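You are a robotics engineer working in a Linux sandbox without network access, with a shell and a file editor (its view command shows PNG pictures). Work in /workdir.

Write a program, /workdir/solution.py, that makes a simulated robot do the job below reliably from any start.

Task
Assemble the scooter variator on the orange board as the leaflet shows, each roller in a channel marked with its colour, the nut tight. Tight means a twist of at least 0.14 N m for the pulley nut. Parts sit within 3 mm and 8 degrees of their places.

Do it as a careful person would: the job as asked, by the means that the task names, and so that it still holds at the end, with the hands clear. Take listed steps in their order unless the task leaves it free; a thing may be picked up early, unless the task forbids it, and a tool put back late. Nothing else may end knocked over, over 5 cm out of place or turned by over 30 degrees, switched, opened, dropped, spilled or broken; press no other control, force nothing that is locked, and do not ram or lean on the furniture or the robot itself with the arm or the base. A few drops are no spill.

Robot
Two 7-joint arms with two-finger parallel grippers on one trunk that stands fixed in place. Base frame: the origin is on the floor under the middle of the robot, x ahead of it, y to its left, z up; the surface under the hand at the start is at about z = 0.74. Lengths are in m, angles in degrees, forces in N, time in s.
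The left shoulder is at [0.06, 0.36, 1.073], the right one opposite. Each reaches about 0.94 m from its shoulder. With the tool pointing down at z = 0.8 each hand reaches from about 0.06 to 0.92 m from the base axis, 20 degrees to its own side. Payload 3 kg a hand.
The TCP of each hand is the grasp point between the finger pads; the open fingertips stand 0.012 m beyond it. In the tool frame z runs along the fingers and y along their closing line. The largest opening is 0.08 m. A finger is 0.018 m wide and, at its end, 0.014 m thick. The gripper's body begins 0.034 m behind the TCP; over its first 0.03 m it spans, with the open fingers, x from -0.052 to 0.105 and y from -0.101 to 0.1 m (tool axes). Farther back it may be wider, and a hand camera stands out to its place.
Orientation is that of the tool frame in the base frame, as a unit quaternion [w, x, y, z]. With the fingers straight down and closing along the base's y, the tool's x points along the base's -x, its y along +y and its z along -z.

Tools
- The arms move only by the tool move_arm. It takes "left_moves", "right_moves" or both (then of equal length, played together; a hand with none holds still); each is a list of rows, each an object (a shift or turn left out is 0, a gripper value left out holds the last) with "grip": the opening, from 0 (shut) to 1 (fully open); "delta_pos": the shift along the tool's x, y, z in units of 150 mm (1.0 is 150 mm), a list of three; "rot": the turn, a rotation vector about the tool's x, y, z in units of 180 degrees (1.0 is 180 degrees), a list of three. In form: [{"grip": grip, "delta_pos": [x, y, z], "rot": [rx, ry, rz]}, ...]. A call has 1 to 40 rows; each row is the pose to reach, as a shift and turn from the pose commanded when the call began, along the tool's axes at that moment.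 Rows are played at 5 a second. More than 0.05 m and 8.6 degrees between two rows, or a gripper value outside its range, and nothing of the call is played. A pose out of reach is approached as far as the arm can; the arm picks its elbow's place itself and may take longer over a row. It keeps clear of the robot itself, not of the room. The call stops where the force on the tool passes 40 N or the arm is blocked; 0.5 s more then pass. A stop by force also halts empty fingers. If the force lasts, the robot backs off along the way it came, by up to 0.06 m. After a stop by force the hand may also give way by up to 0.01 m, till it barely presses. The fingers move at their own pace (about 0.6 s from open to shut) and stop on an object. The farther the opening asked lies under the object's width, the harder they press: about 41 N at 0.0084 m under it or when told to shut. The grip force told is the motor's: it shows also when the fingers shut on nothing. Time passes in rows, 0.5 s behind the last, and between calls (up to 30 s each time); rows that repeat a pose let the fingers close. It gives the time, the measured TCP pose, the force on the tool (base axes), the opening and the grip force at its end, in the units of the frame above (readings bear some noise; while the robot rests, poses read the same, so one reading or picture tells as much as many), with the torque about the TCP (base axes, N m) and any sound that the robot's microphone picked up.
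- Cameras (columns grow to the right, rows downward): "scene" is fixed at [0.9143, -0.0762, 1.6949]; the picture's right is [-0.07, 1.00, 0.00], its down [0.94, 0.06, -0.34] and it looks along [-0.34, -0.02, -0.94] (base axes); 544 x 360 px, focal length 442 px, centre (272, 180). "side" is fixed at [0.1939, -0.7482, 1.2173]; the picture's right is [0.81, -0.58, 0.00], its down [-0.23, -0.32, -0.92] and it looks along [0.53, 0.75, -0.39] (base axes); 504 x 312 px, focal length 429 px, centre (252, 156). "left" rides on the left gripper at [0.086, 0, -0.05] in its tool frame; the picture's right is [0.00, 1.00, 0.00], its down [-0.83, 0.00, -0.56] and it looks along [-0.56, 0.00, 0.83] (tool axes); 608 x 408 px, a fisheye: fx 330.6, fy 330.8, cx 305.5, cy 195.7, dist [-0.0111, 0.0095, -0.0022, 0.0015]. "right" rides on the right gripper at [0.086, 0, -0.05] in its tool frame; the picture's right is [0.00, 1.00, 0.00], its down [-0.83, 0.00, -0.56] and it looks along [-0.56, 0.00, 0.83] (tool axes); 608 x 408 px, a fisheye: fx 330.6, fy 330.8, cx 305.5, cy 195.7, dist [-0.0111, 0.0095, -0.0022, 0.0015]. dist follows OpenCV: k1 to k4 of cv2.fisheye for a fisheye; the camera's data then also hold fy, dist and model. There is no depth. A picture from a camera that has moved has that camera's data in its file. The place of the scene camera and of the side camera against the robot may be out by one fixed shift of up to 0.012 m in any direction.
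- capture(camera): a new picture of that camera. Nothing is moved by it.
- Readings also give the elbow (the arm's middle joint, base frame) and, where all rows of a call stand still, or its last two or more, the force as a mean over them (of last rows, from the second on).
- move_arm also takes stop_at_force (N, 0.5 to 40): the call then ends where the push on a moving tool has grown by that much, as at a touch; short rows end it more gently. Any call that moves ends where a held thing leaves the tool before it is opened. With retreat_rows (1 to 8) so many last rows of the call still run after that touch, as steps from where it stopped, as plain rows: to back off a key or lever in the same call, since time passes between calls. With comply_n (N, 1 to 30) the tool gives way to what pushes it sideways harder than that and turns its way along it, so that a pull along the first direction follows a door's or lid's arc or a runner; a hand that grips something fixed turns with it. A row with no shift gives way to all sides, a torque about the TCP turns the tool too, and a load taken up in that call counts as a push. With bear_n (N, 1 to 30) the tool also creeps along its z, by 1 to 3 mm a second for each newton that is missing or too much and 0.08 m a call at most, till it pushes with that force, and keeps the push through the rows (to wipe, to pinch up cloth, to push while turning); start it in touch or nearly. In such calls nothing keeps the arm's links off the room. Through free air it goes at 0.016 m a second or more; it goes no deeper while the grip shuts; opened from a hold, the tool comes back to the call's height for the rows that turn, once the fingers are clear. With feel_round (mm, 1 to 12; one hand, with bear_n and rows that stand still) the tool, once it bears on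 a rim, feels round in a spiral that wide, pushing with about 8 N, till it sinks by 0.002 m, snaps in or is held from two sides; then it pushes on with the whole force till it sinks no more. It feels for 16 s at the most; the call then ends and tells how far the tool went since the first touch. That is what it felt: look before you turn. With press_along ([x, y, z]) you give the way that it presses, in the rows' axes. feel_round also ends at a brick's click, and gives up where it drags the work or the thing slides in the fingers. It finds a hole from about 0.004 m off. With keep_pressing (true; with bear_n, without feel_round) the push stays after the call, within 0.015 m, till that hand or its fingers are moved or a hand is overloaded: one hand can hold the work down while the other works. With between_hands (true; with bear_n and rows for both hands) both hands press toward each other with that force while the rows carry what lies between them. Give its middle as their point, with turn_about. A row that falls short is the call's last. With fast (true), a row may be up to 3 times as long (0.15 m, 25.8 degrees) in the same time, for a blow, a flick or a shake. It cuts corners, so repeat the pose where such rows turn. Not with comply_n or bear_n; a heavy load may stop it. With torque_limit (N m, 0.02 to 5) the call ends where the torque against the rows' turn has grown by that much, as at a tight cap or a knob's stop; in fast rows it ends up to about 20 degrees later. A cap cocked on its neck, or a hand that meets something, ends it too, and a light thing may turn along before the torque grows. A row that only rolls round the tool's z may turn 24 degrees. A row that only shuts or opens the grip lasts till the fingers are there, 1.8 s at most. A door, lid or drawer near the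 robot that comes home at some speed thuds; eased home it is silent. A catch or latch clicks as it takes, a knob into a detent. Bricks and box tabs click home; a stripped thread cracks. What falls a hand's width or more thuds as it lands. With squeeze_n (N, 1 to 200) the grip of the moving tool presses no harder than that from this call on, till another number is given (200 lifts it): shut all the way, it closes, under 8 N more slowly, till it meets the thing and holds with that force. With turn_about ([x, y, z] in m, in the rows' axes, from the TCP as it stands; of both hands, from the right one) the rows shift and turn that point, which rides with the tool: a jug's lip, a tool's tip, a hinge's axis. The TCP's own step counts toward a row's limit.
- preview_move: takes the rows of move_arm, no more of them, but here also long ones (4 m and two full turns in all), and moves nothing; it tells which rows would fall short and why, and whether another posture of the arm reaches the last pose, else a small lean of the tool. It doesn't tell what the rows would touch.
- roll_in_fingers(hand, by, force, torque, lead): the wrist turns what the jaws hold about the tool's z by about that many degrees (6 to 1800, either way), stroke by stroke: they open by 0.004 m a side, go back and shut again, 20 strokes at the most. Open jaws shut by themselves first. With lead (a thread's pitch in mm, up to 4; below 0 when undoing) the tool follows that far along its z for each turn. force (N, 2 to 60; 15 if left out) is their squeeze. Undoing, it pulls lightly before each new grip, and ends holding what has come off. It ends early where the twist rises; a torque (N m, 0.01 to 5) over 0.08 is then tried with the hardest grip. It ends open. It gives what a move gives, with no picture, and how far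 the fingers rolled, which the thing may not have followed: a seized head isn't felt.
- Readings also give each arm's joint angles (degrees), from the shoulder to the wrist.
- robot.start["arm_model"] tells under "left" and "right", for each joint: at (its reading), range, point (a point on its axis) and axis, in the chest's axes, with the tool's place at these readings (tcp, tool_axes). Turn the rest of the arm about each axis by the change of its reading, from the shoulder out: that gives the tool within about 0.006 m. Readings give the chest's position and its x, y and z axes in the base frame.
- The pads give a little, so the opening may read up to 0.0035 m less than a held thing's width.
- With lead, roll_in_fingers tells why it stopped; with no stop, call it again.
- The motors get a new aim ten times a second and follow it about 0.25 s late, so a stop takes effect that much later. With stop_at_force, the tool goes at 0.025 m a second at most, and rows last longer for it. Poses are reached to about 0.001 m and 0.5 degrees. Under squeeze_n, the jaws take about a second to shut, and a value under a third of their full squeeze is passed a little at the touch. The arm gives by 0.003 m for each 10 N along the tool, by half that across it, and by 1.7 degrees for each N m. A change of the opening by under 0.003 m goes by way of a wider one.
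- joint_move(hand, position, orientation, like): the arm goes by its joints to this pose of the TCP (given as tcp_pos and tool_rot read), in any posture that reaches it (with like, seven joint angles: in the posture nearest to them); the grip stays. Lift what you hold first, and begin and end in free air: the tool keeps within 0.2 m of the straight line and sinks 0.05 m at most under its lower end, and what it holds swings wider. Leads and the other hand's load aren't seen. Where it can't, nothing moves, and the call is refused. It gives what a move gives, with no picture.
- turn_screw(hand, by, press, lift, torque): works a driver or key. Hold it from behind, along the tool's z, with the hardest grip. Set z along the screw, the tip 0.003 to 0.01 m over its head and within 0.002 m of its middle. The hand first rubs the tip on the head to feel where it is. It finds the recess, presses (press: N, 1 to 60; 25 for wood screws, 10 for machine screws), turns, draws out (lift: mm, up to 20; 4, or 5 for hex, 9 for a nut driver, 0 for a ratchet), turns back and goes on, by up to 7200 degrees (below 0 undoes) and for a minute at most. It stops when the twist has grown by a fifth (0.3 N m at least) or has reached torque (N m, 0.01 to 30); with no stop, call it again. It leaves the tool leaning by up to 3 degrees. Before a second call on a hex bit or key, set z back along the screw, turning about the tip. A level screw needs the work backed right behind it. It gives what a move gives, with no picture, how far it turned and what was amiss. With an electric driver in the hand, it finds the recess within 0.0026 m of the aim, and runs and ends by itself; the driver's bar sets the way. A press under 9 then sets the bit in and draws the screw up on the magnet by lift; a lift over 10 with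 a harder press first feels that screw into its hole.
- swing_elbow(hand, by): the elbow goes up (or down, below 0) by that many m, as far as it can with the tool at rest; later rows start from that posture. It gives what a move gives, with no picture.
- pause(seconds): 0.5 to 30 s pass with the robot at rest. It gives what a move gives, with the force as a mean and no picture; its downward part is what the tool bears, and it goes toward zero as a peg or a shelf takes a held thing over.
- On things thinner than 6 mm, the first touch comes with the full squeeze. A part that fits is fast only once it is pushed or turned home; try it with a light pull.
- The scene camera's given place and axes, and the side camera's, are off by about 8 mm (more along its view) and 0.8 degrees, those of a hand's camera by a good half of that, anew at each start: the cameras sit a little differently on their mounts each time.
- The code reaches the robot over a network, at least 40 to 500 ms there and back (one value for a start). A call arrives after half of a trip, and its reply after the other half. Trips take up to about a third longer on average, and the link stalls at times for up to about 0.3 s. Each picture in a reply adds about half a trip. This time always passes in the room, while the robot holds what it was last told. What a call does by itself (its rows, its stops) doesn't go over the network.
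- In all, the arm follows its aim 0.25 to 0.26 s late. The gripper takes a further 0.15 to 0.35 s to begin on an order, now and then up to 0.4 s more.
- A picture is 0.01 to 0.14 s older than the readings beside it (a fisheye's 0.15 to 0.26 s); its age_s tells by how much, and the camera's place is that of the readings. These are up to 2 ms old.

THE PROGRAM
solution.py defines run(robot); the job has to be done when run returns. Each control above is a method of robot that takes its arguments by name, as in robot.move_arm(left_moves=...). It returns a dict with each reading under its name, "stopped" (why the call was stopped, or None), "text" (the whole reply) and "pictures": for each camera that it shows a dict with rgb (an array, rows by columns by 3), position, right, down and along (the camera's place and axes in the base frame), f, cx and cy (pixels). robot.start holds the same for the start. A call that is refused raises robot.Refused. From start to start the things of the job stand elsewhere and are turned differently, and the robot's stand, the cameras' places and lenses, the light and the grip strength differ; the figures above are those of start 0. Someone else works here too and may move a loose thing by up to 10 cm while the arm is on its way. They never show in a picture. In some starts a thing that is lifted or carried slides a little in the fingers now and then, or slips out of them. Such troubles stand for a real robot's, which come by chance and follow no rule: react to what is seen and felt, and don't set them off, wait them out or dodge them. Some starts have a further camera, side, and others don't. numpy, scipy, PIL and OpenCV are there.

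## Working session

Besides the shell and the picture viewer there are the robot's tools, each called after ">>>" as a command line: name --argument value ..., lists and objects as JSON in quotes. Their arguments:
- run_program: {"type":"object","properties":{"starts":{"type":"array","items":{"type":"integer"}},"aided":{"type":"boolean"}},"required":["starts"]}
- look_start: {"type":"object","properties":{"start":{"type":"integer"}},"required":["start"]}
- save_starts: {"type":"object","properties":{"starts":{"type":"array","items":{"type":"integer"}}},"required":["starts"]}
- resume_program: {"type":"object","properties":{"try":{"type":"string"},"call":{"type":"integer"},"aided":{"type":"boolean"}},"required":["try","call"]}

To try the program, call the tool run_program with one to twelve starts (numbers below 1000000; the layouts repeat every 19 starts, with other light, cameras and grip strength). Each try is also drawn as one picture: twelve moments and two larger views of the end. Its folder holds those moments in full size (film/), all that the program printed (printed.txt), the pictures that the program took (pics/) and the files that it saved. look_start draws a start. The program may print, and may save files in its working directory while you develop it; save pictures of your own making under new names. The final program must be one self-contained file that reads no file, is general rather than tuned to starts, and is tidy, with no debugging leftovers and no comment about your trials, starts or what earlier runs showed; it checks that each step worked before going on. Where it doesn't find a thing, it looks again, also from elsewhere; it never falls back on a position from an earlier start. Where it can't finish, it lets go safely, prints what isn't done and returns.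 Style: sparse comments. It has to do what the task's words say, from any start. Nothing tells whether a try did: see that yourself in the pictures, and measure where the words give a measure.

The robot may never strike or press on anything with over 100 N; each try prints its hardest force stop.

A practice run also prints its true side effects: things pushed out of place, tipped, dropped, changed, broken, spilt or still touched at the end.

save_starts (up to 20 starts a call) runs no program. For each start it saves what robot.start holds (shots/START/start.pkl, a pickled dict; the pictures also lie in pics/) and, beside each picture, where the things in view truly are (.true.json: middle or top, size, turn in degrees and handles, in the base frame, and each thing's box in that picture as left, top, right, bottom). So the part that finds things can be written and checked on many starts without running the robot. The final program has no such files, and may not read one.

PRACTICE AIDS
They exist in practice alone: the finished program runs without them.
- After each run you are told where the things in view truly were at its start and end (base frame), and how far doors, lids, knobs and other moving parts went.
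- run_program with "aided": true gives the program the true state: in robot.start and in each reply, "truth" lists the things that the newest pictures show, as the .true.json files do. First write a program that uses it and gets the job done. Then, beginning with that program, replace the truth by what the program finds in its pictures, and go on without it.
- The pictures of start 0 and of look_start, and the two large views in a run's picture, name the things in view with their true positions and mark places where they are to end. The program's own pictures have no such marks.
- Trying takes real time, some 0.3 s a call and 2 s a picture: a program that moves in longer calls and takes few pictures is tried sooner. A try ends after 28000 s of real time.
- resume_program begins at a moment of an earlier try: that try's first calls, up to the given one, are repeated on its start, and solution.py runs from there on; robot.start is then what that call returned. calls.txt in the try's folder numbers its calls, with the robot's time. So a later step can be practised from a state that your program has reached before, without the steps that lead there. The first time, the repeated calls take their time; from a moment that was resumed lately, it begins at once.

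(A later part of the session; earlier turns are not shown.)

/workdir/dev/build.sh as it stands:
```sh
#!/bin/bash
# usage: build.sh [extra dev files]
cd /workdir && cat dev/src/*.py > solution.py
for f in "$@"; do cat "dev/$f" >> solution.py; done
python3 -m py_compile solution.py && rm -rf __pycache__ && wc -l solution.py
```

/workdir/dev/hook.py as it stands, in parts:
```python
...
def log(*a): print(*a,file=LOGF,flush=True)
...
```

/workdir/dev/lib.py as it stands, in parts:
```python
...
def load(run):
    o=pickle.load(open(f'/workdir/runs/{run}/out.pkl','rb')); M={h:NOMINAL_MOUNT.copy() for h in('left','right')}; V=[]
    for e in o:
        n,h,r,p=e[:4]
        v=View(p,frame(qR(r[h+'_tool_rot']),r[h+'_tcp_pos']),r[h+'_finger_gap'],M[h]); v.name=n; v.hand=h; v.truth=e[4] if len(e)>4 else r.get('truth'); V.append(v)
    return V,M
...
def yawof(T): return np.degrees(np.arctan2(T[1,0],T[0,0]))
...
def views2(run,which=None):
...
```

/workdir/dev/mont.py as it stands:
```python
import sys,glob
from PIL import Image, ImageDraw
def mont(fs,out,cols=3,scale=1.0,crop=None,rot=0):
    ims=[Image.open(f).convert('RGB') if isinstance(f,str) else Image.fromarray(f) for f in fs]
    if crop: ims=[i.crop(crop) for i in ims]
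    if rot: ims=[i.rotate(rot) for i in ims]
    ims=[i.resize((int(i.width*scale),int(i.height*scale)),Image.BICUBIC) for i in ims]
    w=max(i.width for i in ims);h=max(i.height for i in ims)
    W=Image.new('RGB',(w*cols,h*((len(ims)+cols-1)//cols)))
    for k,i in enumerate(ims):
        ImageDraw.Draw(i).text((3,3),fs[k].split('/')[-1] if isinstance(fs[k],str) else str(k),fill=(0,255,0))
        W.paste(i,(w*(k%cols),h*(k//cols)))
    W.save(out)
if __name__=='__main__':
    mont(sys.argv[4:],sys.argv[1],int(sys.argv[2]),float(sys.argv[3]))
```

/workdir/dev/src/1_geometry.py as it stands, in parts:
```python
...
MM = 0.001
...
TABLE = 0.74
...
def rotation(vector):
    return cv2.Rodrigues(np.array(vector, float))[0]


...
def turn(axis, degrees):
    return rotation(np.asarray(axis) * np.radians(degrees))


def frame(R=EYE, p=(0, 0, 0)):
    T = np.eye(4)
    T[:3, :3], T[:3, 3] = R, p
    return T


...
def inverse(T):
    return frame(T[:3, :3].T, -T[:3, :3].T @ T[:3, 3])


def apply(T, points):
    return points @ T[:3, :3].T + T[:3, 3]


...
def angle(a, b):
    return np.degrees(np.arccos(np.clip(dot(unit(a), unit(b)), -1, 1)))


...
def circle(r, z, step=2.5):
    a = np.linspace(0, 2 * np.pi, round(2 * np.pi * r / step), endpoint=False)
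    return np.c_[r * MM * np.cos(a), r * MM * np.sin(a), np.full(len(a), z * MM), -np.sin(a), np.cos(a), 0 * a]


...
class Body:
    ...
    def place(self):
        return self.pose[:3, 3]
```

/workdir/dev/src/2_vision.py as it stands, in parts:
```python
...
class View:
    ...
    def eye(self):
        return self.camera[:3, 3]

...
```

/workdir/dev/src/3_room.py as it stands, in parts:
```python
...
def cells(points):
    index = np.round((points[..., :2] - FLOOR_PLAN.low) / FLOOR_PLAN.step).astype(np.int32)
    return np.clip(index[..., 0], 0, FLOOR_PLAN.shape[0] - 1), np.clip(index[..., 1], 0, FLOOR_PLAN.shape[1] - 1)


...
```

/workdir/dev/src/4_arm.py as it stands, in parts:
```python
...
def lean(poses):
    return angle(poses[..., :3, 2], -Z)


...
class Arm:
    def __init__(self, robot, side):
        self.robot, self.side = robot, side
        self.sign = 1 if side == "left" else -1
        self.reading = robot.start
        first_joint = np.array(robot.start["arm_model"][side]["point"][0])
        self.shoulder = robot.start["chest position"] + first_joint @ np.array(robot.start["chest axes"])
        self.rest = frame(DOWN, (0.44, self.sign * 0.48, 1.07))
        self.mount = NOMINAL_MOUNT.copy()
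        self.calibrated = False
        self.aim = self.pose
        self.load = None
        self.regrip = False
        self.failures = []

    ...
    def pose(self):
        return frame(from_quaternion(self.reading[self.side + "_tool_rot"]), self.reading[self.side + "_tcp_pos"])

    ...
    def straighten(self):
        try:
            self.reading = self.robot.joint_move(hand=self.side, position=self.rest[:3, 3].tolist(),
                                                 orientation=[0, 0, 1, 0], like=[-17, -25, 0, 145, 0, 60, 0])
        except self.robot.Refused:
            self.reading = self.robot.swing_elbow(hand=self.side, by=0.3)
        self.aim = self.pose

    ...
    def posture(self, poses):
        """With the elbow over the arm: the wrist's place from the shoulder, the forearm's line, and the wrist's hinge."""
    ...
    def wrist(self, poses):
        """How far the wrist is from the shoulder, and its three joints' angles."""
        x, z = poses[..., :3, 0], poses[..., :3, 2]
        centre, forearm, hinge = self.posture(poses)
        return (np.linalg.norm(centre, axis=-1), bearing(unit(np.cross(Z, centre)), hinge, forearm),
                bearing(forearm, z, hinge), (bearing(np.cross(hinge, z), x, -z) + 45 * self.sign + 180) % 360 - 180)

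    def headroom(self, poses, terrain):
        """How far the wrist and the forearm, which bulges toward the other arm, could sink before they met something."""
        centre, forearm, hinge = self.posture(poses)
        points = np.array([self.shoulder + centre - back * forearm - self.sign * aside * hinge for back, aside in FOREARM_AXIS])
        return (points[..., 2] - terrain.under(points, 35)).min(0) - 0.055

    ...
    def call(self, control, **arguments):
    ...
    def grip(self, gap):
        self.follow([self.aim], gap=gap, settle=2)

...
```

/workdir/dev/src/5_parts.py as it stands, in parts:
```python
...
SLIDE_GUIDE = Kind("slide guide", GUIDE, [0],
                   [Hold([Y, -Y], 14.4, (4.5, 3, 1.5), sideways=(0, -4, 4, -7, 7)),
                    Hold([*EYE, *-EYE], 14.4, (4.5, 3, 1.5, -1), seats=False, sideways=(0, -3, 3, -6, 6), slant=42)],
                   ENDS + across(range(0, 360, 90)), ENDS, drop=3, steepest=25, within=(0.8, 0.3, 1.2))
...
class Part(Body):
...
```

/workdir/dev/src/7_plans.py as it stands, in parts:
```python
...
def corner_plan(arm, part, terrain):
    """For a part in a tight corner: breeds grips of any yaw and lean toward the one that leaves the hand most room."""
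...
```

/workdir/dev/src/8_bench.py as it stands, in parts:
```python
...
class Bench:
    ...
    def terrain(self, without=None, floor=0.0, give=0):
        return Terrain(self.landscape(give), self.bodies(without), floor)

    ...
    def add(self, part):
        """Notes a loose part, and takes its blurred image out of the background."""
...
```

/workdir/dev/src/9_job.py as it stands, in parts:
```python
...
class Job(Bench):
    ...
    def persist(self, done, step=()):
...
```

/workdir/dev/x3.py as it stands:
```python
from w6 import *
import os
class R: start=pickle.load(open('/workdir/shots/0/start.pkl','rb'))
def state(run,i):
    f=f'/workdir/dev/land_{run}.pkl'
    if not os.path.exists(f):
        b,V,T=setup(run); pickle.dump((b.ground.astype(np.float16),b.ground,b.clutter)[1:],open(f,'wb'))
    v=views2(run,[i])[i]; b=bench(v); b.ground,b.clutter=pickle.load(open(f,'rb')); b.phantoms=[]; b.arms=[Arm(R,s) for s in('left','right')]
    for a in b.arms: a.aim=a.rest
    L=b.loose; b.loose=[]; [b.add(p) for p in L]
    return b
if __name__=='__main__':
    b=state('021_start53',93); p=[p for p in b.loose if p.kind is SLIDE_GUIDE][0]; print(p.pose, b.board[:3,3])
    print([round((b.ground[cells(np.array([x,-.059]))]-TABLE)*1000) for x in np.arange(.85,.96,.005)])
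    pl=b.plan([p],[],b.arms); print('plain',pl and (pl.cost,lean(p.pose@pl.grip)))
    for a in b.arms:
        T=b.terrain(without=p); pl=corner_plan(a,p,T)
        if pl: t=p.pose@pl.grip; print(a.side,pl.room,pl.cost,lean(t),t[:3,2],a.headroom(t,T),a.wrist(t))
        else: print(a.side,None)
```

```bash
cd /workdir; for s in 57 64 69 72; do grep -h "NUT" runs/022_start$s/log.txt | cut -c1-420; echo; done
```

```text
   NUT call 720.0 None [0.02, 0.02, 0.01] [] [{'name': 'pulley nut', 'centre': [0.751, -0.102, 0.853], 'size': [0.022, 0.019, 0.011], 'yaw': -133.0, 'tilt': 0, 'foot_top_z': [0.847, 0.858]}]
   NUT call 720.0 None [-0.01, 0.02, 0.0] [] [{'name': 'pulley nut', 'centre': [0.751, -0.102, 0.85], 'size': [0.022, 0.019, 0.011], 'yaw': -133.0, 'tilt': 0, 'foot_top_z': [0.844, 0.855]}]
   NUT call 720.0 None [0.0, -0.02, -0.04] [] [{'name': 'pulley nut', 'centre': [0.751, -0.102, 0.847], 'size': [0.022, 0.019, 0.011], 'yaw': -134.0, 'tilt': 0, 'foot_top_z': [0.841, 0.852]}]
   NUT call 11.0 the twist at the wrist rose to the torque asked for [0.0, -0.01, -0.02] ['stopped: the twist at the wrist rose to the torque asked for'] [{'name': 'pulley nut', 'centre': [0.751, -0.102, 0.847], 'size': [0.022, 0.019, 0.011], 'yaw': -149.0, 'tilt': 0, 'foot_top_z': [0.841, 0.852]}]
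   NUT by 360 tq 0.21 1.0 the twist at the wrist rose to the torque asked for [-0.02, 0.01, -0.02] ['stopped: the twist at the wrist rose to the torque asked for'] [{'name': 'pulley nut', 'centre': [0.751, -0.102, 0.847], 'size': [0.022, 0.019, 0.011], 'yaw': -150.0, 'tilt': 0, 'foot_top_z': [0.841, 0.852]}]
   NUT by -60 tq 0.14 -2.0 the twist at the wrist rose to the torque asked for [0.01, 0.02, 0.02] ['stopped: the twist at the wrist rose to the torque asked for'] [{'name': 'pulley nut', 'centre': [0.751, -0.102, 0.847], 'size': [0.022, 0.019, 0.011], 'yaw': -149.0, 'tilt': 0, 'foot_top_z': [0.841, 0.852]}]
   NUT by 360 tq 0.21 2.0 the twist at the wrist rose to the torque asked for [-0.02, 0.01, 0.03] ['stopped: the twist at the wrist rose to the torque asked for'] [{'name': 'pulley nut', 'centre': [0.751, -0.102, 0.847], 'size': [0.022, 0.019, 0.011], 'yaw': -150.0, 'tilt': 0, 'foot_top_z': [0.841, 0.852]}]
   NUT by 360 tq 0.28 360.0 None [-0.01, -0.02, -0.02] [] [{'name': 'pulley nut', 'centre': [0.751, -0.102, 0.847], 'size': [0.022, 0.019, 0.011], 'yaw': -152.0, 'tilt': 0, 'foot_top_z': [0.841, 0.852]}]

   NUT call 720.0 None [0.01, 0.02, 0.01] [] [{'name': 'pulley nut', 'centre': [0.702, 0.034, 0.853], 'size': [0.022, 0.019, 0.011], 'yaw': -57.0, 'tilt': 0, 'foot_top_z': [0.847, 0.858]}]
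   NUT call 720.0 None [0.01, 0.01, -0.02] [] [{'name': 'pulley nut', 'centre': [0.702, 0.034, 0.85], 'size': [0.022, 0.019, 0.011], 'yaw': -58.0, 'tilt': 0, 'foot_top_z': [0.844, 0.855]}]
   NUT call 720.0 None [-0.03, -0.01, 0.01] [] [{'name': 'pulley nut', 'centre': [0.702, 0.034, 0.847], 'size': [0.022, 0.019, 0.011], 'yaw': -59.0, 'tilt': 0, 'foot_top_z': [0.841, 0.852]}]
   NUT call 11.0 the twist at the wrist rose to the torque asked for [0.02, -0.01, -0.01] ['stopped: the twist at the wrist rose to the torque asked for'] [{'name': 'pulley nut', 'centre': [0.702, 0.034, 0.847], 'size': [0.022, 0.019, 0.011], 'yaw': -74.0, 'tilt': 0, 'foot_top_z': [0.841, 0.852]}]
   NUT by 360 tq 0.21 1.0 the twist at the wrist rose to the torque asked for [0.0, -0.01, 0.01] ['stopped: the twist at the wrist rose to the torque asked for'] [{'name': 'pulley nut', 'centre': [0.702, 0.034, 0.847], 'size': [0.022, 0.019, 0.011], 'yaw': -75.0, 'tilt': 0, 'foot_top_z': [0.841, 0.852]}]
   NUT by -60 tq 0.14 -2.0 the twist at the wrist rose to the torque asked for [0.0, 0.0, 0.04] ['stopped: the twist at the wrist rose to the torque asked for'] [{'name': 'pulley nut', 'centre': [0.702, 0.034, 0.847], 'size': [0.022, 0.019, 0.011], 'yaw': -73.0, 'tilt': 0, 'foot_top_z': [0.841, 0.852]}]
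   NUT by 360 tq 0.21 2.0 the twist at the wrist rose to the torque asked for [0.03, -0.02, 0.02] ['stopped: the twist at the wrist rose to the torque asked for'] [{'name': 'pulley nut', 'centre': [0.702, 0.034, 0.847], 'size': [0.022, 0.019, 0.011], 'yaw': -75.0, 'tilt': 0, 'foot_top_z': [0.841, 0.852]}]
   NUT by 360 tq 0.28 63.0 the twist at the wrist rose to the torque asked for [0.0, 0.0, -0.03] ['stopped: the twist at the wrist rose to the torque asked for'] [{'name': 'pulley nut', 'centre': [0.702, 0.034, 0.847], 'size': [0.022, 0.019, 0.011], 'yaw': -77.0, 'tilt': 0, 'foot_top_z': [0.841, 0.852]}]

   NUT call 720.0 None [-0.04, -0.03, 0.0] [] [{'name': 'pulley nut', 'centre': [0.689, -0.09, 0.853], 'size': [0.022, 0.019, 0.011], 'yaw': 162.0, 'tilt': 0, 'foot_top_z': [0.847, 0.858]}]
   NUT call 720.0 None [0.04, 0.01, 0.05] [] [{'name': 'pulley nut', 'centre': [0.689, -0.09, 0.85], 'size': [0.022, 0.019, 0.011], 'yaw': 161.0, 'tilt': 0, 'foot_top_z': [0.844, 0.855]}]
   NUT call 720.0 None [0.0, -0.02, 0.01] [] [{'name': 'pulley nut', 'centre': [0.689, -0.09, 0.847], 'size': [0.022, 0.019, 0.011], 'yaw': 161.0, 'tilt': 0, 'foot_top_z': [0.841, 0.852]}]
   NUT call 2.0 the twist at the wrist rose to the torque asked for [0.0, 0.0, 0.03] ['stopped: the twist at the wrist rose to the torque asked for'] [{'name': 'pulley nut', 'centre': [0.689, -0.09, 0.847], 'size': [0.022, 0.019, 0.011], 'yaw': 148.0, 'tilt': 0, 'foot_top_z': [0.841, 0.852]}]
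   NUT by 360 tq 0.21 2.0 the twist at the wrist rose to the torque asked for [0.02, 0.01, 0.01] ['stopped: the twist at the wrist rose to the torque asked for'] [{'name': 'pulley nut', 'centre': [0.689, -0.09, 0.847], 'size': [0.022, 0.019, 0.011], 'yaw': 145.0, 'tilt': 0, 'foot_top_z': [0.841, 0.852]}]
   NUT by -60 tq 0.14 -1.0 the twist at the wrist rose to the torque asked for [-0.02, 0.03, 0.0] ['stopped: the twist at the wrist rose to the torque asked for'] [{'name': 'pulley nut', 'centre': [0.689, -0.09, 0.847], 'size': [0.022, 0.019, 0.011], 'yaw': 147.0, 'tilt': 0, 'foot_top_z': [0.841, 0.852]}]
   NUT by 360 tq 0.21 1.0 the twist at the wrist rose to the torque asked for [0.01, 0.0, -0.01] ['stopped: the twist at the wrist rose to the torque asked for'] [{'name': 'pulley nut', 'centre': [0.689, -0.09, 0.847], 'size': [0.022, 0.019, 0.011], 'yaw': 144.0, 'tilt': 0, 'foot_top_z': [0.841, 0.852]}]
   NUT by 360 tq 0.28 124.0 the twist at the wrist rose to the torque asked for [0.01, -0.02, -0.01] ['stopped: the twist at the wrist rose to the torque asked for'] [{'name': 'pulley nut', 'centre': [0.689, -0.09, 0.847], 'size': [0.022, 0.019, 0.011], 'yaw': 140.0, 'tilt': 0, 'foot_top_z': [0.841, 0.852]}]

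   NUT call 720.0 None [-0.01, 0.0, -0.03] [] [{'name': 'pulley nut', 'centre': [0.576, -0.083, 0.85], 'size': [0.022, 0.019, 0.011], 'yaw': 63.0, 'tilt': 7, 'foot_top_z': [0.842, 0.857]}]
   NUT call 720.0 None [-0.01, -0.03, 0.0] [] [{'name': 'pulley nut', 'centre': [0.576, -0.083, 0.847], 'size': [0.022, 0.019, 0.011], 'yaw': 62.0, 'tilt': 7, 'foot_top_z': [0.839, 0.854]}]
   NUT call 720.0 None [0.0, 0.0, 0.02] [] [{'name': 'pulley nut', 'centre': [0.577, -0.083, 0.844], 'size': [0.022, 0.019, 0.011], 'yaw': 62.0, 'tilt': 7, 'foot_top_z': [0.836, 0.851]}]
   NUT call 2.0 the twist at the wrist rose to the torque asked for [0.02, 0.03, 0.0] ['stopped: the twist at the wrist rose to the torque asked for'] [{'name': 'pulley nut', 'centre': [0.577, -0.083, 0.844], 'size': [0.022, 0.019, 0.011], 'yaw': 50.0, 'tilt': 7, 'foot_top_z': [0.836, 0.851]}]
   NUT by 360 tq 0.21 1.0 the twist at the wrist rose to the torque asked for [-0.02, -0.02, 0.01] ['stopped: the twist at the wrist rose to the torque asked for'] [{'name': 'pulley nut', 'centre': [0.577, -0.083, 0.843], 'size': [0.022, 0.019, 0.011], 'yaw': 47.0, 'tilt': 7, 'foot_top_z': [0.836, 0.851]}]
   NUT by -60 tq 0.14 -1.0 the twist at the wrist rose to the torque asked for [0.04, -0.01, 0.02] ['stopped: the twist at the wrist rose to the torque asked for'] [{'name': 'pulley nut', 'centre': [0.577, -0.083, 0.843], 'size': [0.022, 0.019, 0.011], 'yaw': 49.0, 'tilt': 7, 'foot_top_z': [0.836, 0.851]}]
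   NUT by 360 tq 0.21 2.0 the twist at the wrist rose to the torque asked for [0.01, 0.01, -0.01] ['stopped: the twist at the wrist rose to the torque asked for'] [{'name': 'pulley nut', 'centre': [0.576, -0.083, 0.843], 'size': [0.022, 0.019, 0.011], 'yaw': 46.0, 'tilt': 7, 'foot_top_z': [0.836, 0.851]}]
   NUT by 360 tq 0.28 1.0 the twist at the wrist rose to the torque asked for [0.01, -0.03, -0.03] ['stopped: the twist at the wrist rose to the torque asked for'] [{'name': 'pulley nut', 'centre': [0.576, -0.083, 0.843], 'size': [0.022, 0.019, 0.011], 'yaw': 44.0, 'tilt': 7, 'foot_top_z': [0.836, 0.851]}]
```

```bash
cd /workdir; grep -n "TROUBLE" runs/022_start72/log.txt | cut -c1-200; L=$(grep -n "TROUBLE" runs/022_start72/log.txt | head -1 | cut -d: -f1); sed -n "$((L-12)),$((L+45))p" runs/022_start72/log.txt | cut -c1-330
```

```text
249:TROUBLE #384 t=852 cpu=182 the right arm was stopped: stopped in row 1 (right hand): the arm was blocked (forearm on something outside); the commanded pose is now the measured one [879.4 -62.4 765
258:TROUBLE #412 t=906 cpu=191 the right arm was stopped: out of reach None
  check_load v80 q=0.77 n=19 d=[ 0.  -0.   0.1] r[0. 0. 0.]
  refit_pulley v80 q=0.58 n=275 d=[-0.3 -0.3  0.1] r[ 0.  -0.1 -0.2]
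  align 2 err [-0.  -0.3  0.3]
  let_go at local [-25.4  44.3  81. ] gap 13.6
  refit_pulley v81 q=0.61 n=262 d=[-0.1 -0.3  0.1] r[-0.1  0.  -0.6]
  is_seated guide v81 q=0.83 n=47 local=[-26.3  44.3  79.5] d=0.8 <slide guide [0.2 0.5 0. ] tilt 7>
CHOOSE #372 t=811 cpu=182 slide guide right at [882.  -58.8 747.5] cost -12.4 width 14.4 open 23.1 lean 33 twist 125
  refit v82,83 q=0.81 n=98 d=[-0.2 -0.3  0. ] r[ 1.1 -0.1 -0.7]
  refit v83 q=0.93 n=39 d=[ 0.  0. -0.] r[0. 0. 0.]
  hover slide guide right at [881.7 -59.  747.4] cost -12.4 width 14.4 open 23.1 lean 33 twist 125 <slide guide [ 0.3  0.  -0.4] tilt 0>
  align 0 err [-0.7 -0.3  0.4]
  #384 move_arm stopped=stopped in row 1 (right hand): the arm was blocked (forearm  F=[-0.7, -0.1, -1.5] gap=0.023 at [0.8794, -0.0624, 0.7654]
TROUBLE #384 t=852 cpu=182 the right arm was stopped: stopped in row 1 (right hand): the arm was blocked (forearm on something outside); the commanded pose is now the measured one [879.4 -62.4 765.4]
LOOK_AROUND #385 t=853 cpu=182 [879.4 -62.4 765.4]
SEARCHED #394 t=869 cpu=183 missing {}
CHOOSE #394 t=869 cpu=190 slide guide right at [881.7 -59.  747.4] cost -12.4 width 14.4 open 22.9 lean 33 twist 125
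  refit v87,88 q=0.81 n=98 d=[ 0.1 -0.1 -0.1] r[-0.  -0.1  0.8]
  refit v88 q=0.94 n=40 d=[-0.  0. -0.] r[0. 0. 0.]
  hover slide guide right at [881.6 -58.9 747.5] cost -12.4 width 14.4 open 22.9 lean 33 twist 125 <slide guide [ 0.4 -0.1 -0.5] tilt 0>
  align 0 err [-0.1 -0.8 -0.1]
  align 7 err [ 0.1 -0.2 -0.5]
TROUBLE #412 t=906 cpu=191 the right arm was stopped: out of reach None
    time: 906.1 | left_tcp_pos: [0.4409, 0.4793, 1.07] | left_tool_rot: [-0.002, 0.001, 1.0, 0.0] | left_contact_force: [1.2, 0.4, 0.2] | left_moment: [0.01, 0.02, 0.03] | left_finger_gap: 0.0602 | left_grasp_force: 0.0 | left_joint angles: [-5.6, -26.3, -11.0, 145.1, -5.7, 61.1, -12.8] | left_elbow: [-0.0094, 0.3681, 1.3917] | 
STAGE #413 t=908 cpu=191 slide guide
  let_go at local [130.7 169.6   7.3] gap 12.7
CHOOSE #418 t=922 cpu=192 slide guide left at [530.3 121.4 748.4] cost 0.5 width 14.4 open 28.4 lean 10 twist 118
  refit v89,90 q=0.77 n=119 d=[-0.3  1.4  0.2] r[-1.6  2.   1.4]
  refit v90 q=0.86 n=59 d=[-0. -0.  0.] r[0. 0. 0.]
  hover slide guide left at [531.1 120.1 748.2] cost 0.6 width 14.4 open 28.4 lean 8 twist 116 <slide guide [-0.1 -0.1 -1.2] tilt 0>
  align 1 err [ 0.5  0.3 -0.1]
  align 0 err [-0.3 -0.2  0.3]
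  took gap 14.0 load [0.3 0.  7.3]
PUT #430 t=950 cpu=193 slide guide [-25.8 -44.7  79. ]
  check_load v91 q=0.58 n=30 d=[-0.  -0.   0.1] r[-0.  0. -0.]
  check_load guide v91 q=0.77 n=28 local=[-29.  -46.8 106.2] d=5.9 <slide guide [-1.7  2.5  2.7] tilt 6>
  refit_pulley v91 q=0.14 n=340 d=[-0.2  0.7 -0.5] r[-0.1 -0.2 -0.3]
FIND_PULLEY_AGAIN #433 t=958 cpu=194
  refit_pulley v92 q=0.23 n=495 d=[-1.2  0.4 -1. ] r[ 0.1 -0.2 -0.9]
  find_pulley v92 q=0.74 n=509 [588.5 -83.9 749.9] r[-4.  -6.2 62.9]
  refit_pulley v93 q=0.76 n=517 d=[ 0.2 -0.  -0.1] r[ 0.2 -0.1  0.5]
PUT #439 t=973 cpu=196 slide guide [-25.8 -44.7  79. ]
  check_load v94 q=0.74 n=28 d=[-0. -0.  0.] r[-0.  -0.1 -0. ]
  refit_pulley v94 q=0.60 n=325 d=[ 0.5 -0.4 -0. ] r[-0.4 -0.4  0.1]
  align 2 err [-0.3  0.2  0.3]
  let_go at local [-26.  -44.5  78.6] gap 14.0
  refit_pulley v95 q=0.64 n=339 d=[-0.2  0.1 -0.2] r[0.2 0.5 0.3]
  is_seated guide v95 q=0.64 n=44 local=[-26.8 -44.2  79.2] d=1.1 <slide guide [-1.   2.   0.4] tilt 7>
CHOOSE #450 t=992 cpu=197 ramp plate right at [ 769.8 -351.7  751.3] cost 0.5 width 29.4 open 43.4 lean 10 twist 48
  refit v96,97 q=0.77 n=392 d=[-0.2  1.  -0.1] r[-0.3 -0.3  0.3]
  refit v97 q=0.78 n=196 d=[-0.1  0.   0. ] r[ 0.1 -0.   0. ]
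  hover ramp plate right at [ 769.3 -352.5  751.1] cost 0.5 width 29.4 open 43.4 lean 11 twist 49 <ramp plate [-0.3 -1.5  5.9] tilt 10>
  align 0 err [-0.1 -0.2  0.5]
  align 1 err [0.3 0.2 0.3]
  took gap 29.3 load [-0.4  0.  16.2]
PUT #462 t=1021 cpu=198 ramp plate [ 0.   0.  73.3]
  check_load v98 q=0.66 n=146 d=[-0.1  0.1  0.2] r[ 0.4  0.3 -0.1]
  refit_pulley v98 q=0.65 n=193 d=[-0.1  0.1  0.6] r[-0.3  0.2 -0.5]
  align 5 err [ 0.4 -0.2 -0.6]
```

```bash
cd /workdir; L=$(grep -n "no room" runs/022_start62/log.txt | head -1 | cut -d: -f1); sed -n "$((L-22)),$((L+25))p" runs/022_start62/log.txt | cut -c1-230; grep -n "ADD slide" runs/022_start62/log.txt
```

```text
  align 3 err [0.  0.6 0.1]
  took gap 14.1 load [ 0.1  0.  10.8]
STAGE #447 t=961 cpu=229 slide guide
  let_go at local [-372.2  274.2   -3.5] gap 14.1
CHOOSE #452 t=973 cpu=230 slide guide left at [604.3 258.6 747.7] cost 1.9 width 14.4 open 28.4 lean 0 twist 0
  refit v103,104 q=0.76 n=123 d=[ 0.4 -0.8  0.6] r[ 1.  -0.1  2.7]
  refit v104 q=0.80 n=63 d=[ 0. -0. -0.] r[-0.  0. -0.]
  hover slide guide left at [605.2 258.7 747.1] cost 0.7 width 14.4 open 28.4 lean 1 twist -3 <slide guide [-0.2  0.3 -0.1] tilt 0>
  align 1 err [ 0.1  0.9 -0.3]
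  align 2 err [-0.9 -0.3  0.3]
  took gap 14.2 load [0.8 0.  7.2]
PUT #465 t=994 cpu=230 slide guide [-25.8 -44.7  79. ]
  check_load v105 q=0.57 n=28 d=[-0.  -0.  -0.1] r[-0.   0.5 -0. ]
  check_load guide v105 q=0.74 n=28 local=[-25.  -46.4 106.8] d=5.2 <slide guide [ 2.8 -0.   3.1] tilt 5>
  refit_pulley v105 q=0.61 n=367 d=[ 0.1  0.  -0.7] r[ 0.1 -0.2 -0.1]
PUT #468 t=1004 cpu=231 slide guide [-25.8 -44.7  79. ]
  check_load v106 q=0.73 n=28 d=[-0. -0. -0.] r[-0.   0.1 -0. ]
  refit_pulley v106 q=0.62 n=370 d=[0.2 0.1 0.1] r[ 0.  -0.1 -0.1]
  align 8 err [ 0.1 -0.7 -0.2]
  let_go at local [-25.4 -43.8  78.9] gap 14.2
  refit_pulley v107 q=0.61 n=368 d=[-0.2 -0.2 -0.3] r[-0.   0.1  0.1]
  is_seated guide v107 q=0.80 n=52 local=[-25.8 -44.6  79.3] d=0.3 <slide guide [1.6 0.2 1.4] tilt 12>
TROUBLE #485 t=1026 cpu=266 the slide guide lies where there is no room to grip it [884.1 166.2 747.7]
LOOK_AROUND #486 t=1058 cpu=266 [884.1 166.2 747.7]
  recognise [822.1 190.2] v108,109  -> None q=0.00 <slide guide [ 62.9 -24.2  -8. ] tilt 0>
  recognise [884.1 168.2] v110,108  -> slide guide q=0.78 <slide guide [0.1 0.2 1. ] tilt 0>
  recognise [852.1 188.2] v108,110  -> slide guide q=0.43 <slide guide [ 26.  -14.4 -10.6] tilt 0>
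  recognise [774.1 190.2] v108,109  -> None q=0.00 <slide guide [110.9 -24.2  -8. ] tilt 0>
  recognise [898.1 206.2] v110,108  -> drive sleeve q=0.37 <slide guide [  9.9 -42.1  -7.6] tilt 0>
  recognise [868.1  88.2] v109,110  -> slide guide q=0.33 <slide guide [-0.6 73.6 -8.6] tilt 0>
  recognise [914.1 206.2] v110,108  -> nut q=0.33 <slide guide [-31.7 -31.   -1.1] tilt 0>
  recognise [900.1 104.2] v109,110  -> nut q=0.38 <slide guide [-18.5  59.  -14.3] tilt 0>
  recognise [750.1 286.2] v110,109  -> None q=0.00 <orange t-shirt [107.9  11.8  29. ] tilt None>
  recognise [884.9 165.8] v111,112  -> slide guide q=0.78 <slide guide [-0.1 -0.1  0.1] tilt 0>
  ADD slide guide [885.1 166.1 746.9] r[  67.9 -166.3    1.4] 
SEARCHED #503 t=1102 cpu=275 missing {}
TROUBLE #503 t=1102 cpu=296 the slide guide lies where there is no room to grip it [885.1 166.1 746.9]
LOOK_AROUND #504 t=1126 cpu=296 [885.1 166.1 746.9]
  recognise [847.1 190.1] v113,115  -> slide guide q=0.45 <slide guide [ 28.6 -28.3   1.9] tilt 0>
  recognise [881.1 168.1] v113,115  -> slide guide q=0.83 <slide guide [-0.3 -0.2 -0. ] tilt 0>
  recognise [801.1 190.1] v113,115  -> nut q=0.38 <slide guide [ 74.4 -24.5  -9.8] tilt 0>
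  recognise [757.1 190.1] v113,115  -> slide guide q=0.32 <slide guide [122.3 -25.7 -10.8] tilt 0>
  recognise [953.1 230.1] v115,113  -> None q=0.00 <slide guide [-68.1 -64.1  -8. ] tilt 0>
  recognise [901.1 100.1] v113,115  -> None q=0.00 <slide guide [-16.1  65.9  -8. ] tilt 0>
  recognise [871.1  92.1] v113,115  -> slide guide q=0.48 <slide guide [ -2.   71.5 -12.6] tilt 0>
  recognise [913.1 206.1] v115,113  -> drive sleeve q=0.45 <slide guide [-20.9 -63.4  -5.5] tilt 0>
  recognise [885.3 166.2] v116,117  -> slide guide q=0.73 <slide guide [ 0.2 -0.3 -0.1] tilt 0>
  recognise [885.3 166.2] v118,119  -> slide guide q=0.79 <slide guide [ 0.2 -0.2  0. ] tilt 0>
91:  ADD slide guide [804.2 -65.7 759.7] r[-94.  151.9   0.5] 
105:  ADD slide guide [884.1 166.2 747.7] r[-67.4 166.4  -0.8] 
107:  ADD slide guide [751.1 177.4 760. ] r[-115.6  134.9    2. ] 
313:  ADD slide guide [885.1 166.1 746.9] r[  67.9 -166.3    1.4] 
327:  ADD slide guide [884.8 166.2 747. ] r[-66.8 166.9   0.1] 
340:  ADD slide guide [885.3 166.4 746.9] r[  66.9 -165.9    0.4] 
353:  ADD slide guide [885.  166.1 746.9] r[  68.  -166.4    1.4] 
366:  ADD slide guide [885.  166.1 747.1] r[  68.4 -166.1    1. ] 
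379:  ADD slide guide [885.2 166.3 746.7] r[  67.6 -166.2    1.1] 
393:  ADD slide guide [885.1 166.3 746.9] r[  68.2 -165.6    0.8] 
```

```bash
cd /workdir; cd dev; cat w6.py | head -30; cat > y1.py <<'E'
from x3 import *
b=state('022_start62',110)
V=views2('022_start62',[108,109,110,111,112,113])
ims=[V[i].rgb for i in (108,109,110,111)]
H=np.maximum(b.ground,b.clutter); lo,hi=cells(np.array([.70,0.0])),cells(np.array([1.05,.45]))
h=((H[lo[0]:hi[0],lo[1]:hi[1]]-TABLE)/.15*255).clip(0,255).astype(np.uint8); h=cv2.applyColorMap(h,cv2.COLORMAP_JET)[...,::-1].copy()
c=np.array(cells(np.array([.885,.166])))-lo; cv2.circle(h,(int(c[1]),int(c[0])),7,(255,255,255),-1)
h=cv2.resize(h,(1049,816),interpolation=0)
im=np.hstack([np.vstack([np.hstack(ims[:2]),np.hstack(ims[2:])]),h])
cv2.imwrite('/tmp/a.png',im[...,::-1])
E
python3 y1.py
```

```text
from lib import *
from collections import Counter
def setup(run):
    D=pickle.load(open(f'/workdir/runs/{run}/views.pkl','rb'))
    n=next(i for i,d in enumerate(D) if d['board'] is not None)
    V=views2(run,range(n+1)); b=bench(V[n]); b.loose=[]; V=V[:n]
    if run=='020_start24': V=V[14:]
    T={}
    for d in D[:n+25]:
        for t in d['truth'] or []:
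            if 'centre' in t and t['name'].split()[-1] in('roller','sleeve','guide','plate','washer','nut'):
                c=np.array(t['centre'])
                if all(np.linalg.norm(c-x)>.012 for x in T.get(t['name'],[])): T.setdefault(t['name'],[]).append(c)
    P=[Body(PULLEY,b.pulley)]; leaf=find_leaflet(V,b.board,P)
    pairs=[V[2:4][::-1],V[4:6][::-1],V[9:11],V[11:13]]
    b.ground,b.clutter=fixtures(b.board,leaf),background(pairs,b.pulley,leaf)
    return b,V,T
if __name__=='__main__':
  for run in sys.argv[1:]:
    b,V,T=setup(run); t=time.time(); L=sorted(b.leads(V,WORKSPACE,45),key=lambda l:-l.promise)
    out=[]
    for n,cs in T.items():
        for c in cs:
            k=[i for i,l in enumerate(L) if np.linalg.norm((l.place-c)[:2])<(.03 if 'plate' in n else .016)]
            if not k or k[0]>14: out.append(f"{n}{np.round(c[:2]*1000)} rank {k[:1]} p={L[k[0]].promise if k else 0:.2f}")
    print(run,len(L),sum(map(len,T.values())),f'{time.time()-t:.0f}s',out,flush=True)
```

View /tmp/a.png

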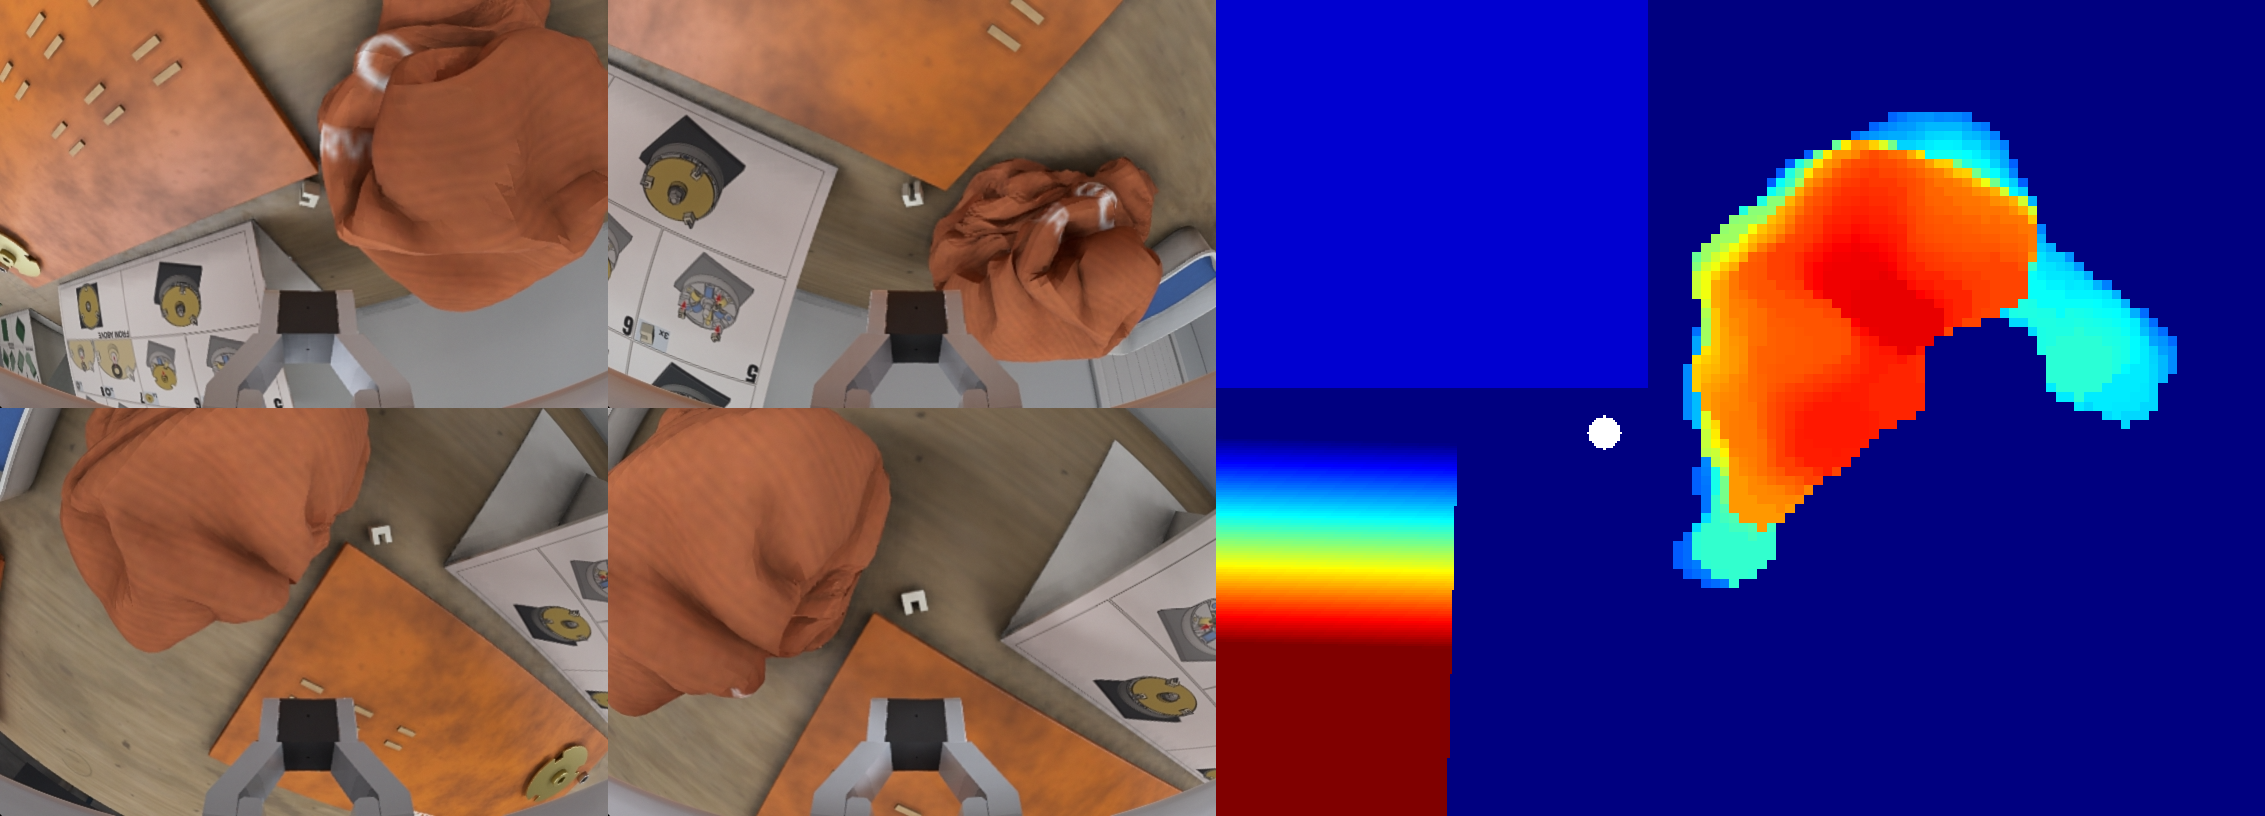

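```bash
cd /workdir/dev; python3 - <<'E'
import json,glob
for f in glob.glob('/workdir/shots/5/pics/*.true.json'):
    d=json.load(open(f)); T=d if isinstance(d,list) else d.get('things',d)
    for t in T:
        if 'shirt' in str(t): print(f[-20:],t)
E
cat > y2.py <<'E'
from x3 import *
import lib
b=state('022_start62',110); p=Part(SLIDE_GUIDE,frame(rotation(np.radians([67.9,-166.3,1.4])),(.8851,.1661,.7469))); b.loose=[p]; b.add(p)
a=b.arms[0]
for slant in (42,55):
  SLIDE_GUIDE.holds[1].slant=slant
  for give in (0,8,16,24):
    T=b.terrain(without=p,give=give); pl=corner_plan(a,p,T)
    if pl: t=p.pose@pl.grip; print(slant,give,f'room {pl.room*1000:.1f} cost {pl.cost:.1f} off {inverse(pl.grip)[:3,3]*1000} slant {angle(pl.closing,pl.grip[:3,1]):.0f} lean {lean(t):.0f} z {t[:3,2]} y {t[:3,1]} cam {yawof(t):.0f} str {a.wrist(t)[0]:.3f} head {a.headroom(t,T):.3f}',flush=True)
    else: print(slant,give,None)
E
python3 y2.py
```

```text
s/000_side.true.json {'name': 'orange t-shirt', 'centre': [0.858, 0.297, 0.784], 'corners': [[0.774, 0.398, 0.742], [0.795, 0.222, 0.801], [0.948, 0.226, 0.743], [0.923, 0.445, 0.747]], 'top_z': 0.884, 'box': [169, 103, 248, 159]}
/000_scene.true.json {'name': 'orange t-shirt', 'centre': [0.858, 0.297, 0.784], 'corners': [[0.774, 0.398, 0.742], [0.795, 0.222, 0.801], [0.948, 0.226, 0.743], [0.923, 0.445, 0.747]], 'top_z': 0.884, 'box': [54, 97, 156, 182]}
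/000_right.true.json {'name': 'orange t-shirt', 'centre': [0.858, 0.297, 0.784], 'corners': [[0.774, 0.398, 0.742], [0.795, 0.222, 0.801], [0.948, 0.226, 0.743], [0.923, 0.445, 0.747]], 'top_z': 0.884, 'box': [521, 204, 621, 319]}
s/000_left.true.json {'name': 'orange t-shirt', 'centre': [0.858, 0.297, 0.784], 'corners': [[0.774, 0.398, 0.742], [0.795, 0.222, 0.801], [0.948, 0.226, 0.743], [0.923, 0.445, 0.747]], 'top_z': 0.884, 'box': [298, 172, 450, 332]}
42 0 room -23.6 cost 49.3 off [-5.73 -0.   13.  ] slant 16 lean 52 z [ 0.62  0.48 -0.62] y [ 0.51 -0.85 -0.14] cam 21 str 0.708 head 0.018
42 8 room -12.8 cost 27.9 off [-6.  0. 13.] slant 16 lean 53 z [ 0.63  0.49 -0.61] y [ 0.51 -0.85 -0.15] cam 20 str 0.708 head 0.017
42 16 room -6.8 cost 15.7 off [-6.  0. 13.] slant 15 lean 51 z [ 0.63  0.46 -0.63] y [ 0.52 -0.85 -0.11] cam 24 str 0.705 head 0.019
42 24 room -2.5 cost 7.0 off [-6. -0. 13.] slant 15 lean 48 z [ 0.62  0.41 -0.67] y [ 0.5  -0.86 -0.06] cam 26 str 0.702 head 0.023
55 0 room -23.0 cost 48.2 off [-6.  0. 13.] slant 16 lean 53 z [ 0.63  0.49 -0.61] y [ 0.51 -0.85 -0.15] cam 21 str 0.708 head 0.017
55 8 room -12.9 cost 28.0 off [-6.  0. 13.] slant 16 lean 53 z [ 0.63  0.49 -0.61] y [ 0.52 -0.84 -0.15] cam 21 str 0.708 head 0.017
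55 16 room -6.9 cost 15.6 off [-6.    0.   12.58] slant 14 lean 51 z [ 0.62  0.46 -0.63] y [ 0.52 -0.85 -0.1 ] cam 25 str 0.706 head 0.020
55 24 room -2.5 cost 6.9 off [-6. -0. 13.] slant 15 lean 48 z [ 0.62  0.41 -0.67] y [ 0.5  -0.86 -0.06] cam 26 str 0.701 head 0.023
```

```bash
cd /workdir/dev; cat > exp1.py <<'E'

def fk(arm):
    m=SPY[0].start['arm_model'][arm.side]; q=np.array(arm.reading[arm.side+'_joint angles'])-m['at']; T=np.eye(4); P=[];A=[]
    for p,a,d in zip(np.array(m['point']),np.array(m['axis']),q):
        P.append(apply(T,p)); A.append(T[:3,:3]@a); R=turn(a,d); T=T@frame(R,p-R@p)
    return np.array(P)+SPY[0].start['chest position'],np.array(A)
def report(arm,tag):
    P,A=fk(arm); c,f,h=arm.posture(arm.pose)
    with np.printoptions(precision=3): log('  POSTURE',tag,arm.reading[arm.side+'_joint angles'],'wrist',P[4],c+arm.shoulder,'fore',A[4],f,'hinge',A[5],h,'elbow',arm.reading[arm.side+'_elbow'],'stretch',np.linalg.norm(P[4]-arm.shoulder).round(4),'F',arm.reading[arm.side+'_contact_force'])
_str=Job.straddle
def straddle(s,plan):
    a=plan.arm; report(a,'hover')
    if a.side=='right':
        a.call('swing_elbow',hand=a.side,by=0.1); log(s.arms[0].robot.last['text'][-400:]); report(a,'swung')
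    try: _str(s,plan)
    finally: report(a,'down')
Job.straddle=straddle
def corner(self, part, arms, gives=(0, 8, 16, 24)):
    arm = min(arms, key=lambda arm: np.linalg.norm(part.place - arm.shoulder))
    for give in (0,24,32,40):
        plan = corner_plan(arm, part, self.terrain(without=part, give=give))
        log('  corner',give,plan and plan.room)
        if plan and plan.room > 2.5*MM: return plan
Job.corner=corner
def assemble(s):
    s.persist(lambda: s.steps)
    g=max((p for p in s.loose if p.kind is SLIDE_GUIDE),key=lambda p:p.place[0]); s.loose=[p for p in s.loose if p is g or p.kind is not SLIDE_GUIDE]
    step=s.steps[3][:1]; s.steps[3]=step
    globals()['CAP_N']=3
    s.persist(lambda: all(q.filled for q in step) or any(p.kind is SLIDE_GUIDE and p.place[0]<.7 for p in s.loose),step)
Job.assemble=assemble
E
./build.sh hook.py exp1.py
```

```text
2202 solution.py
```

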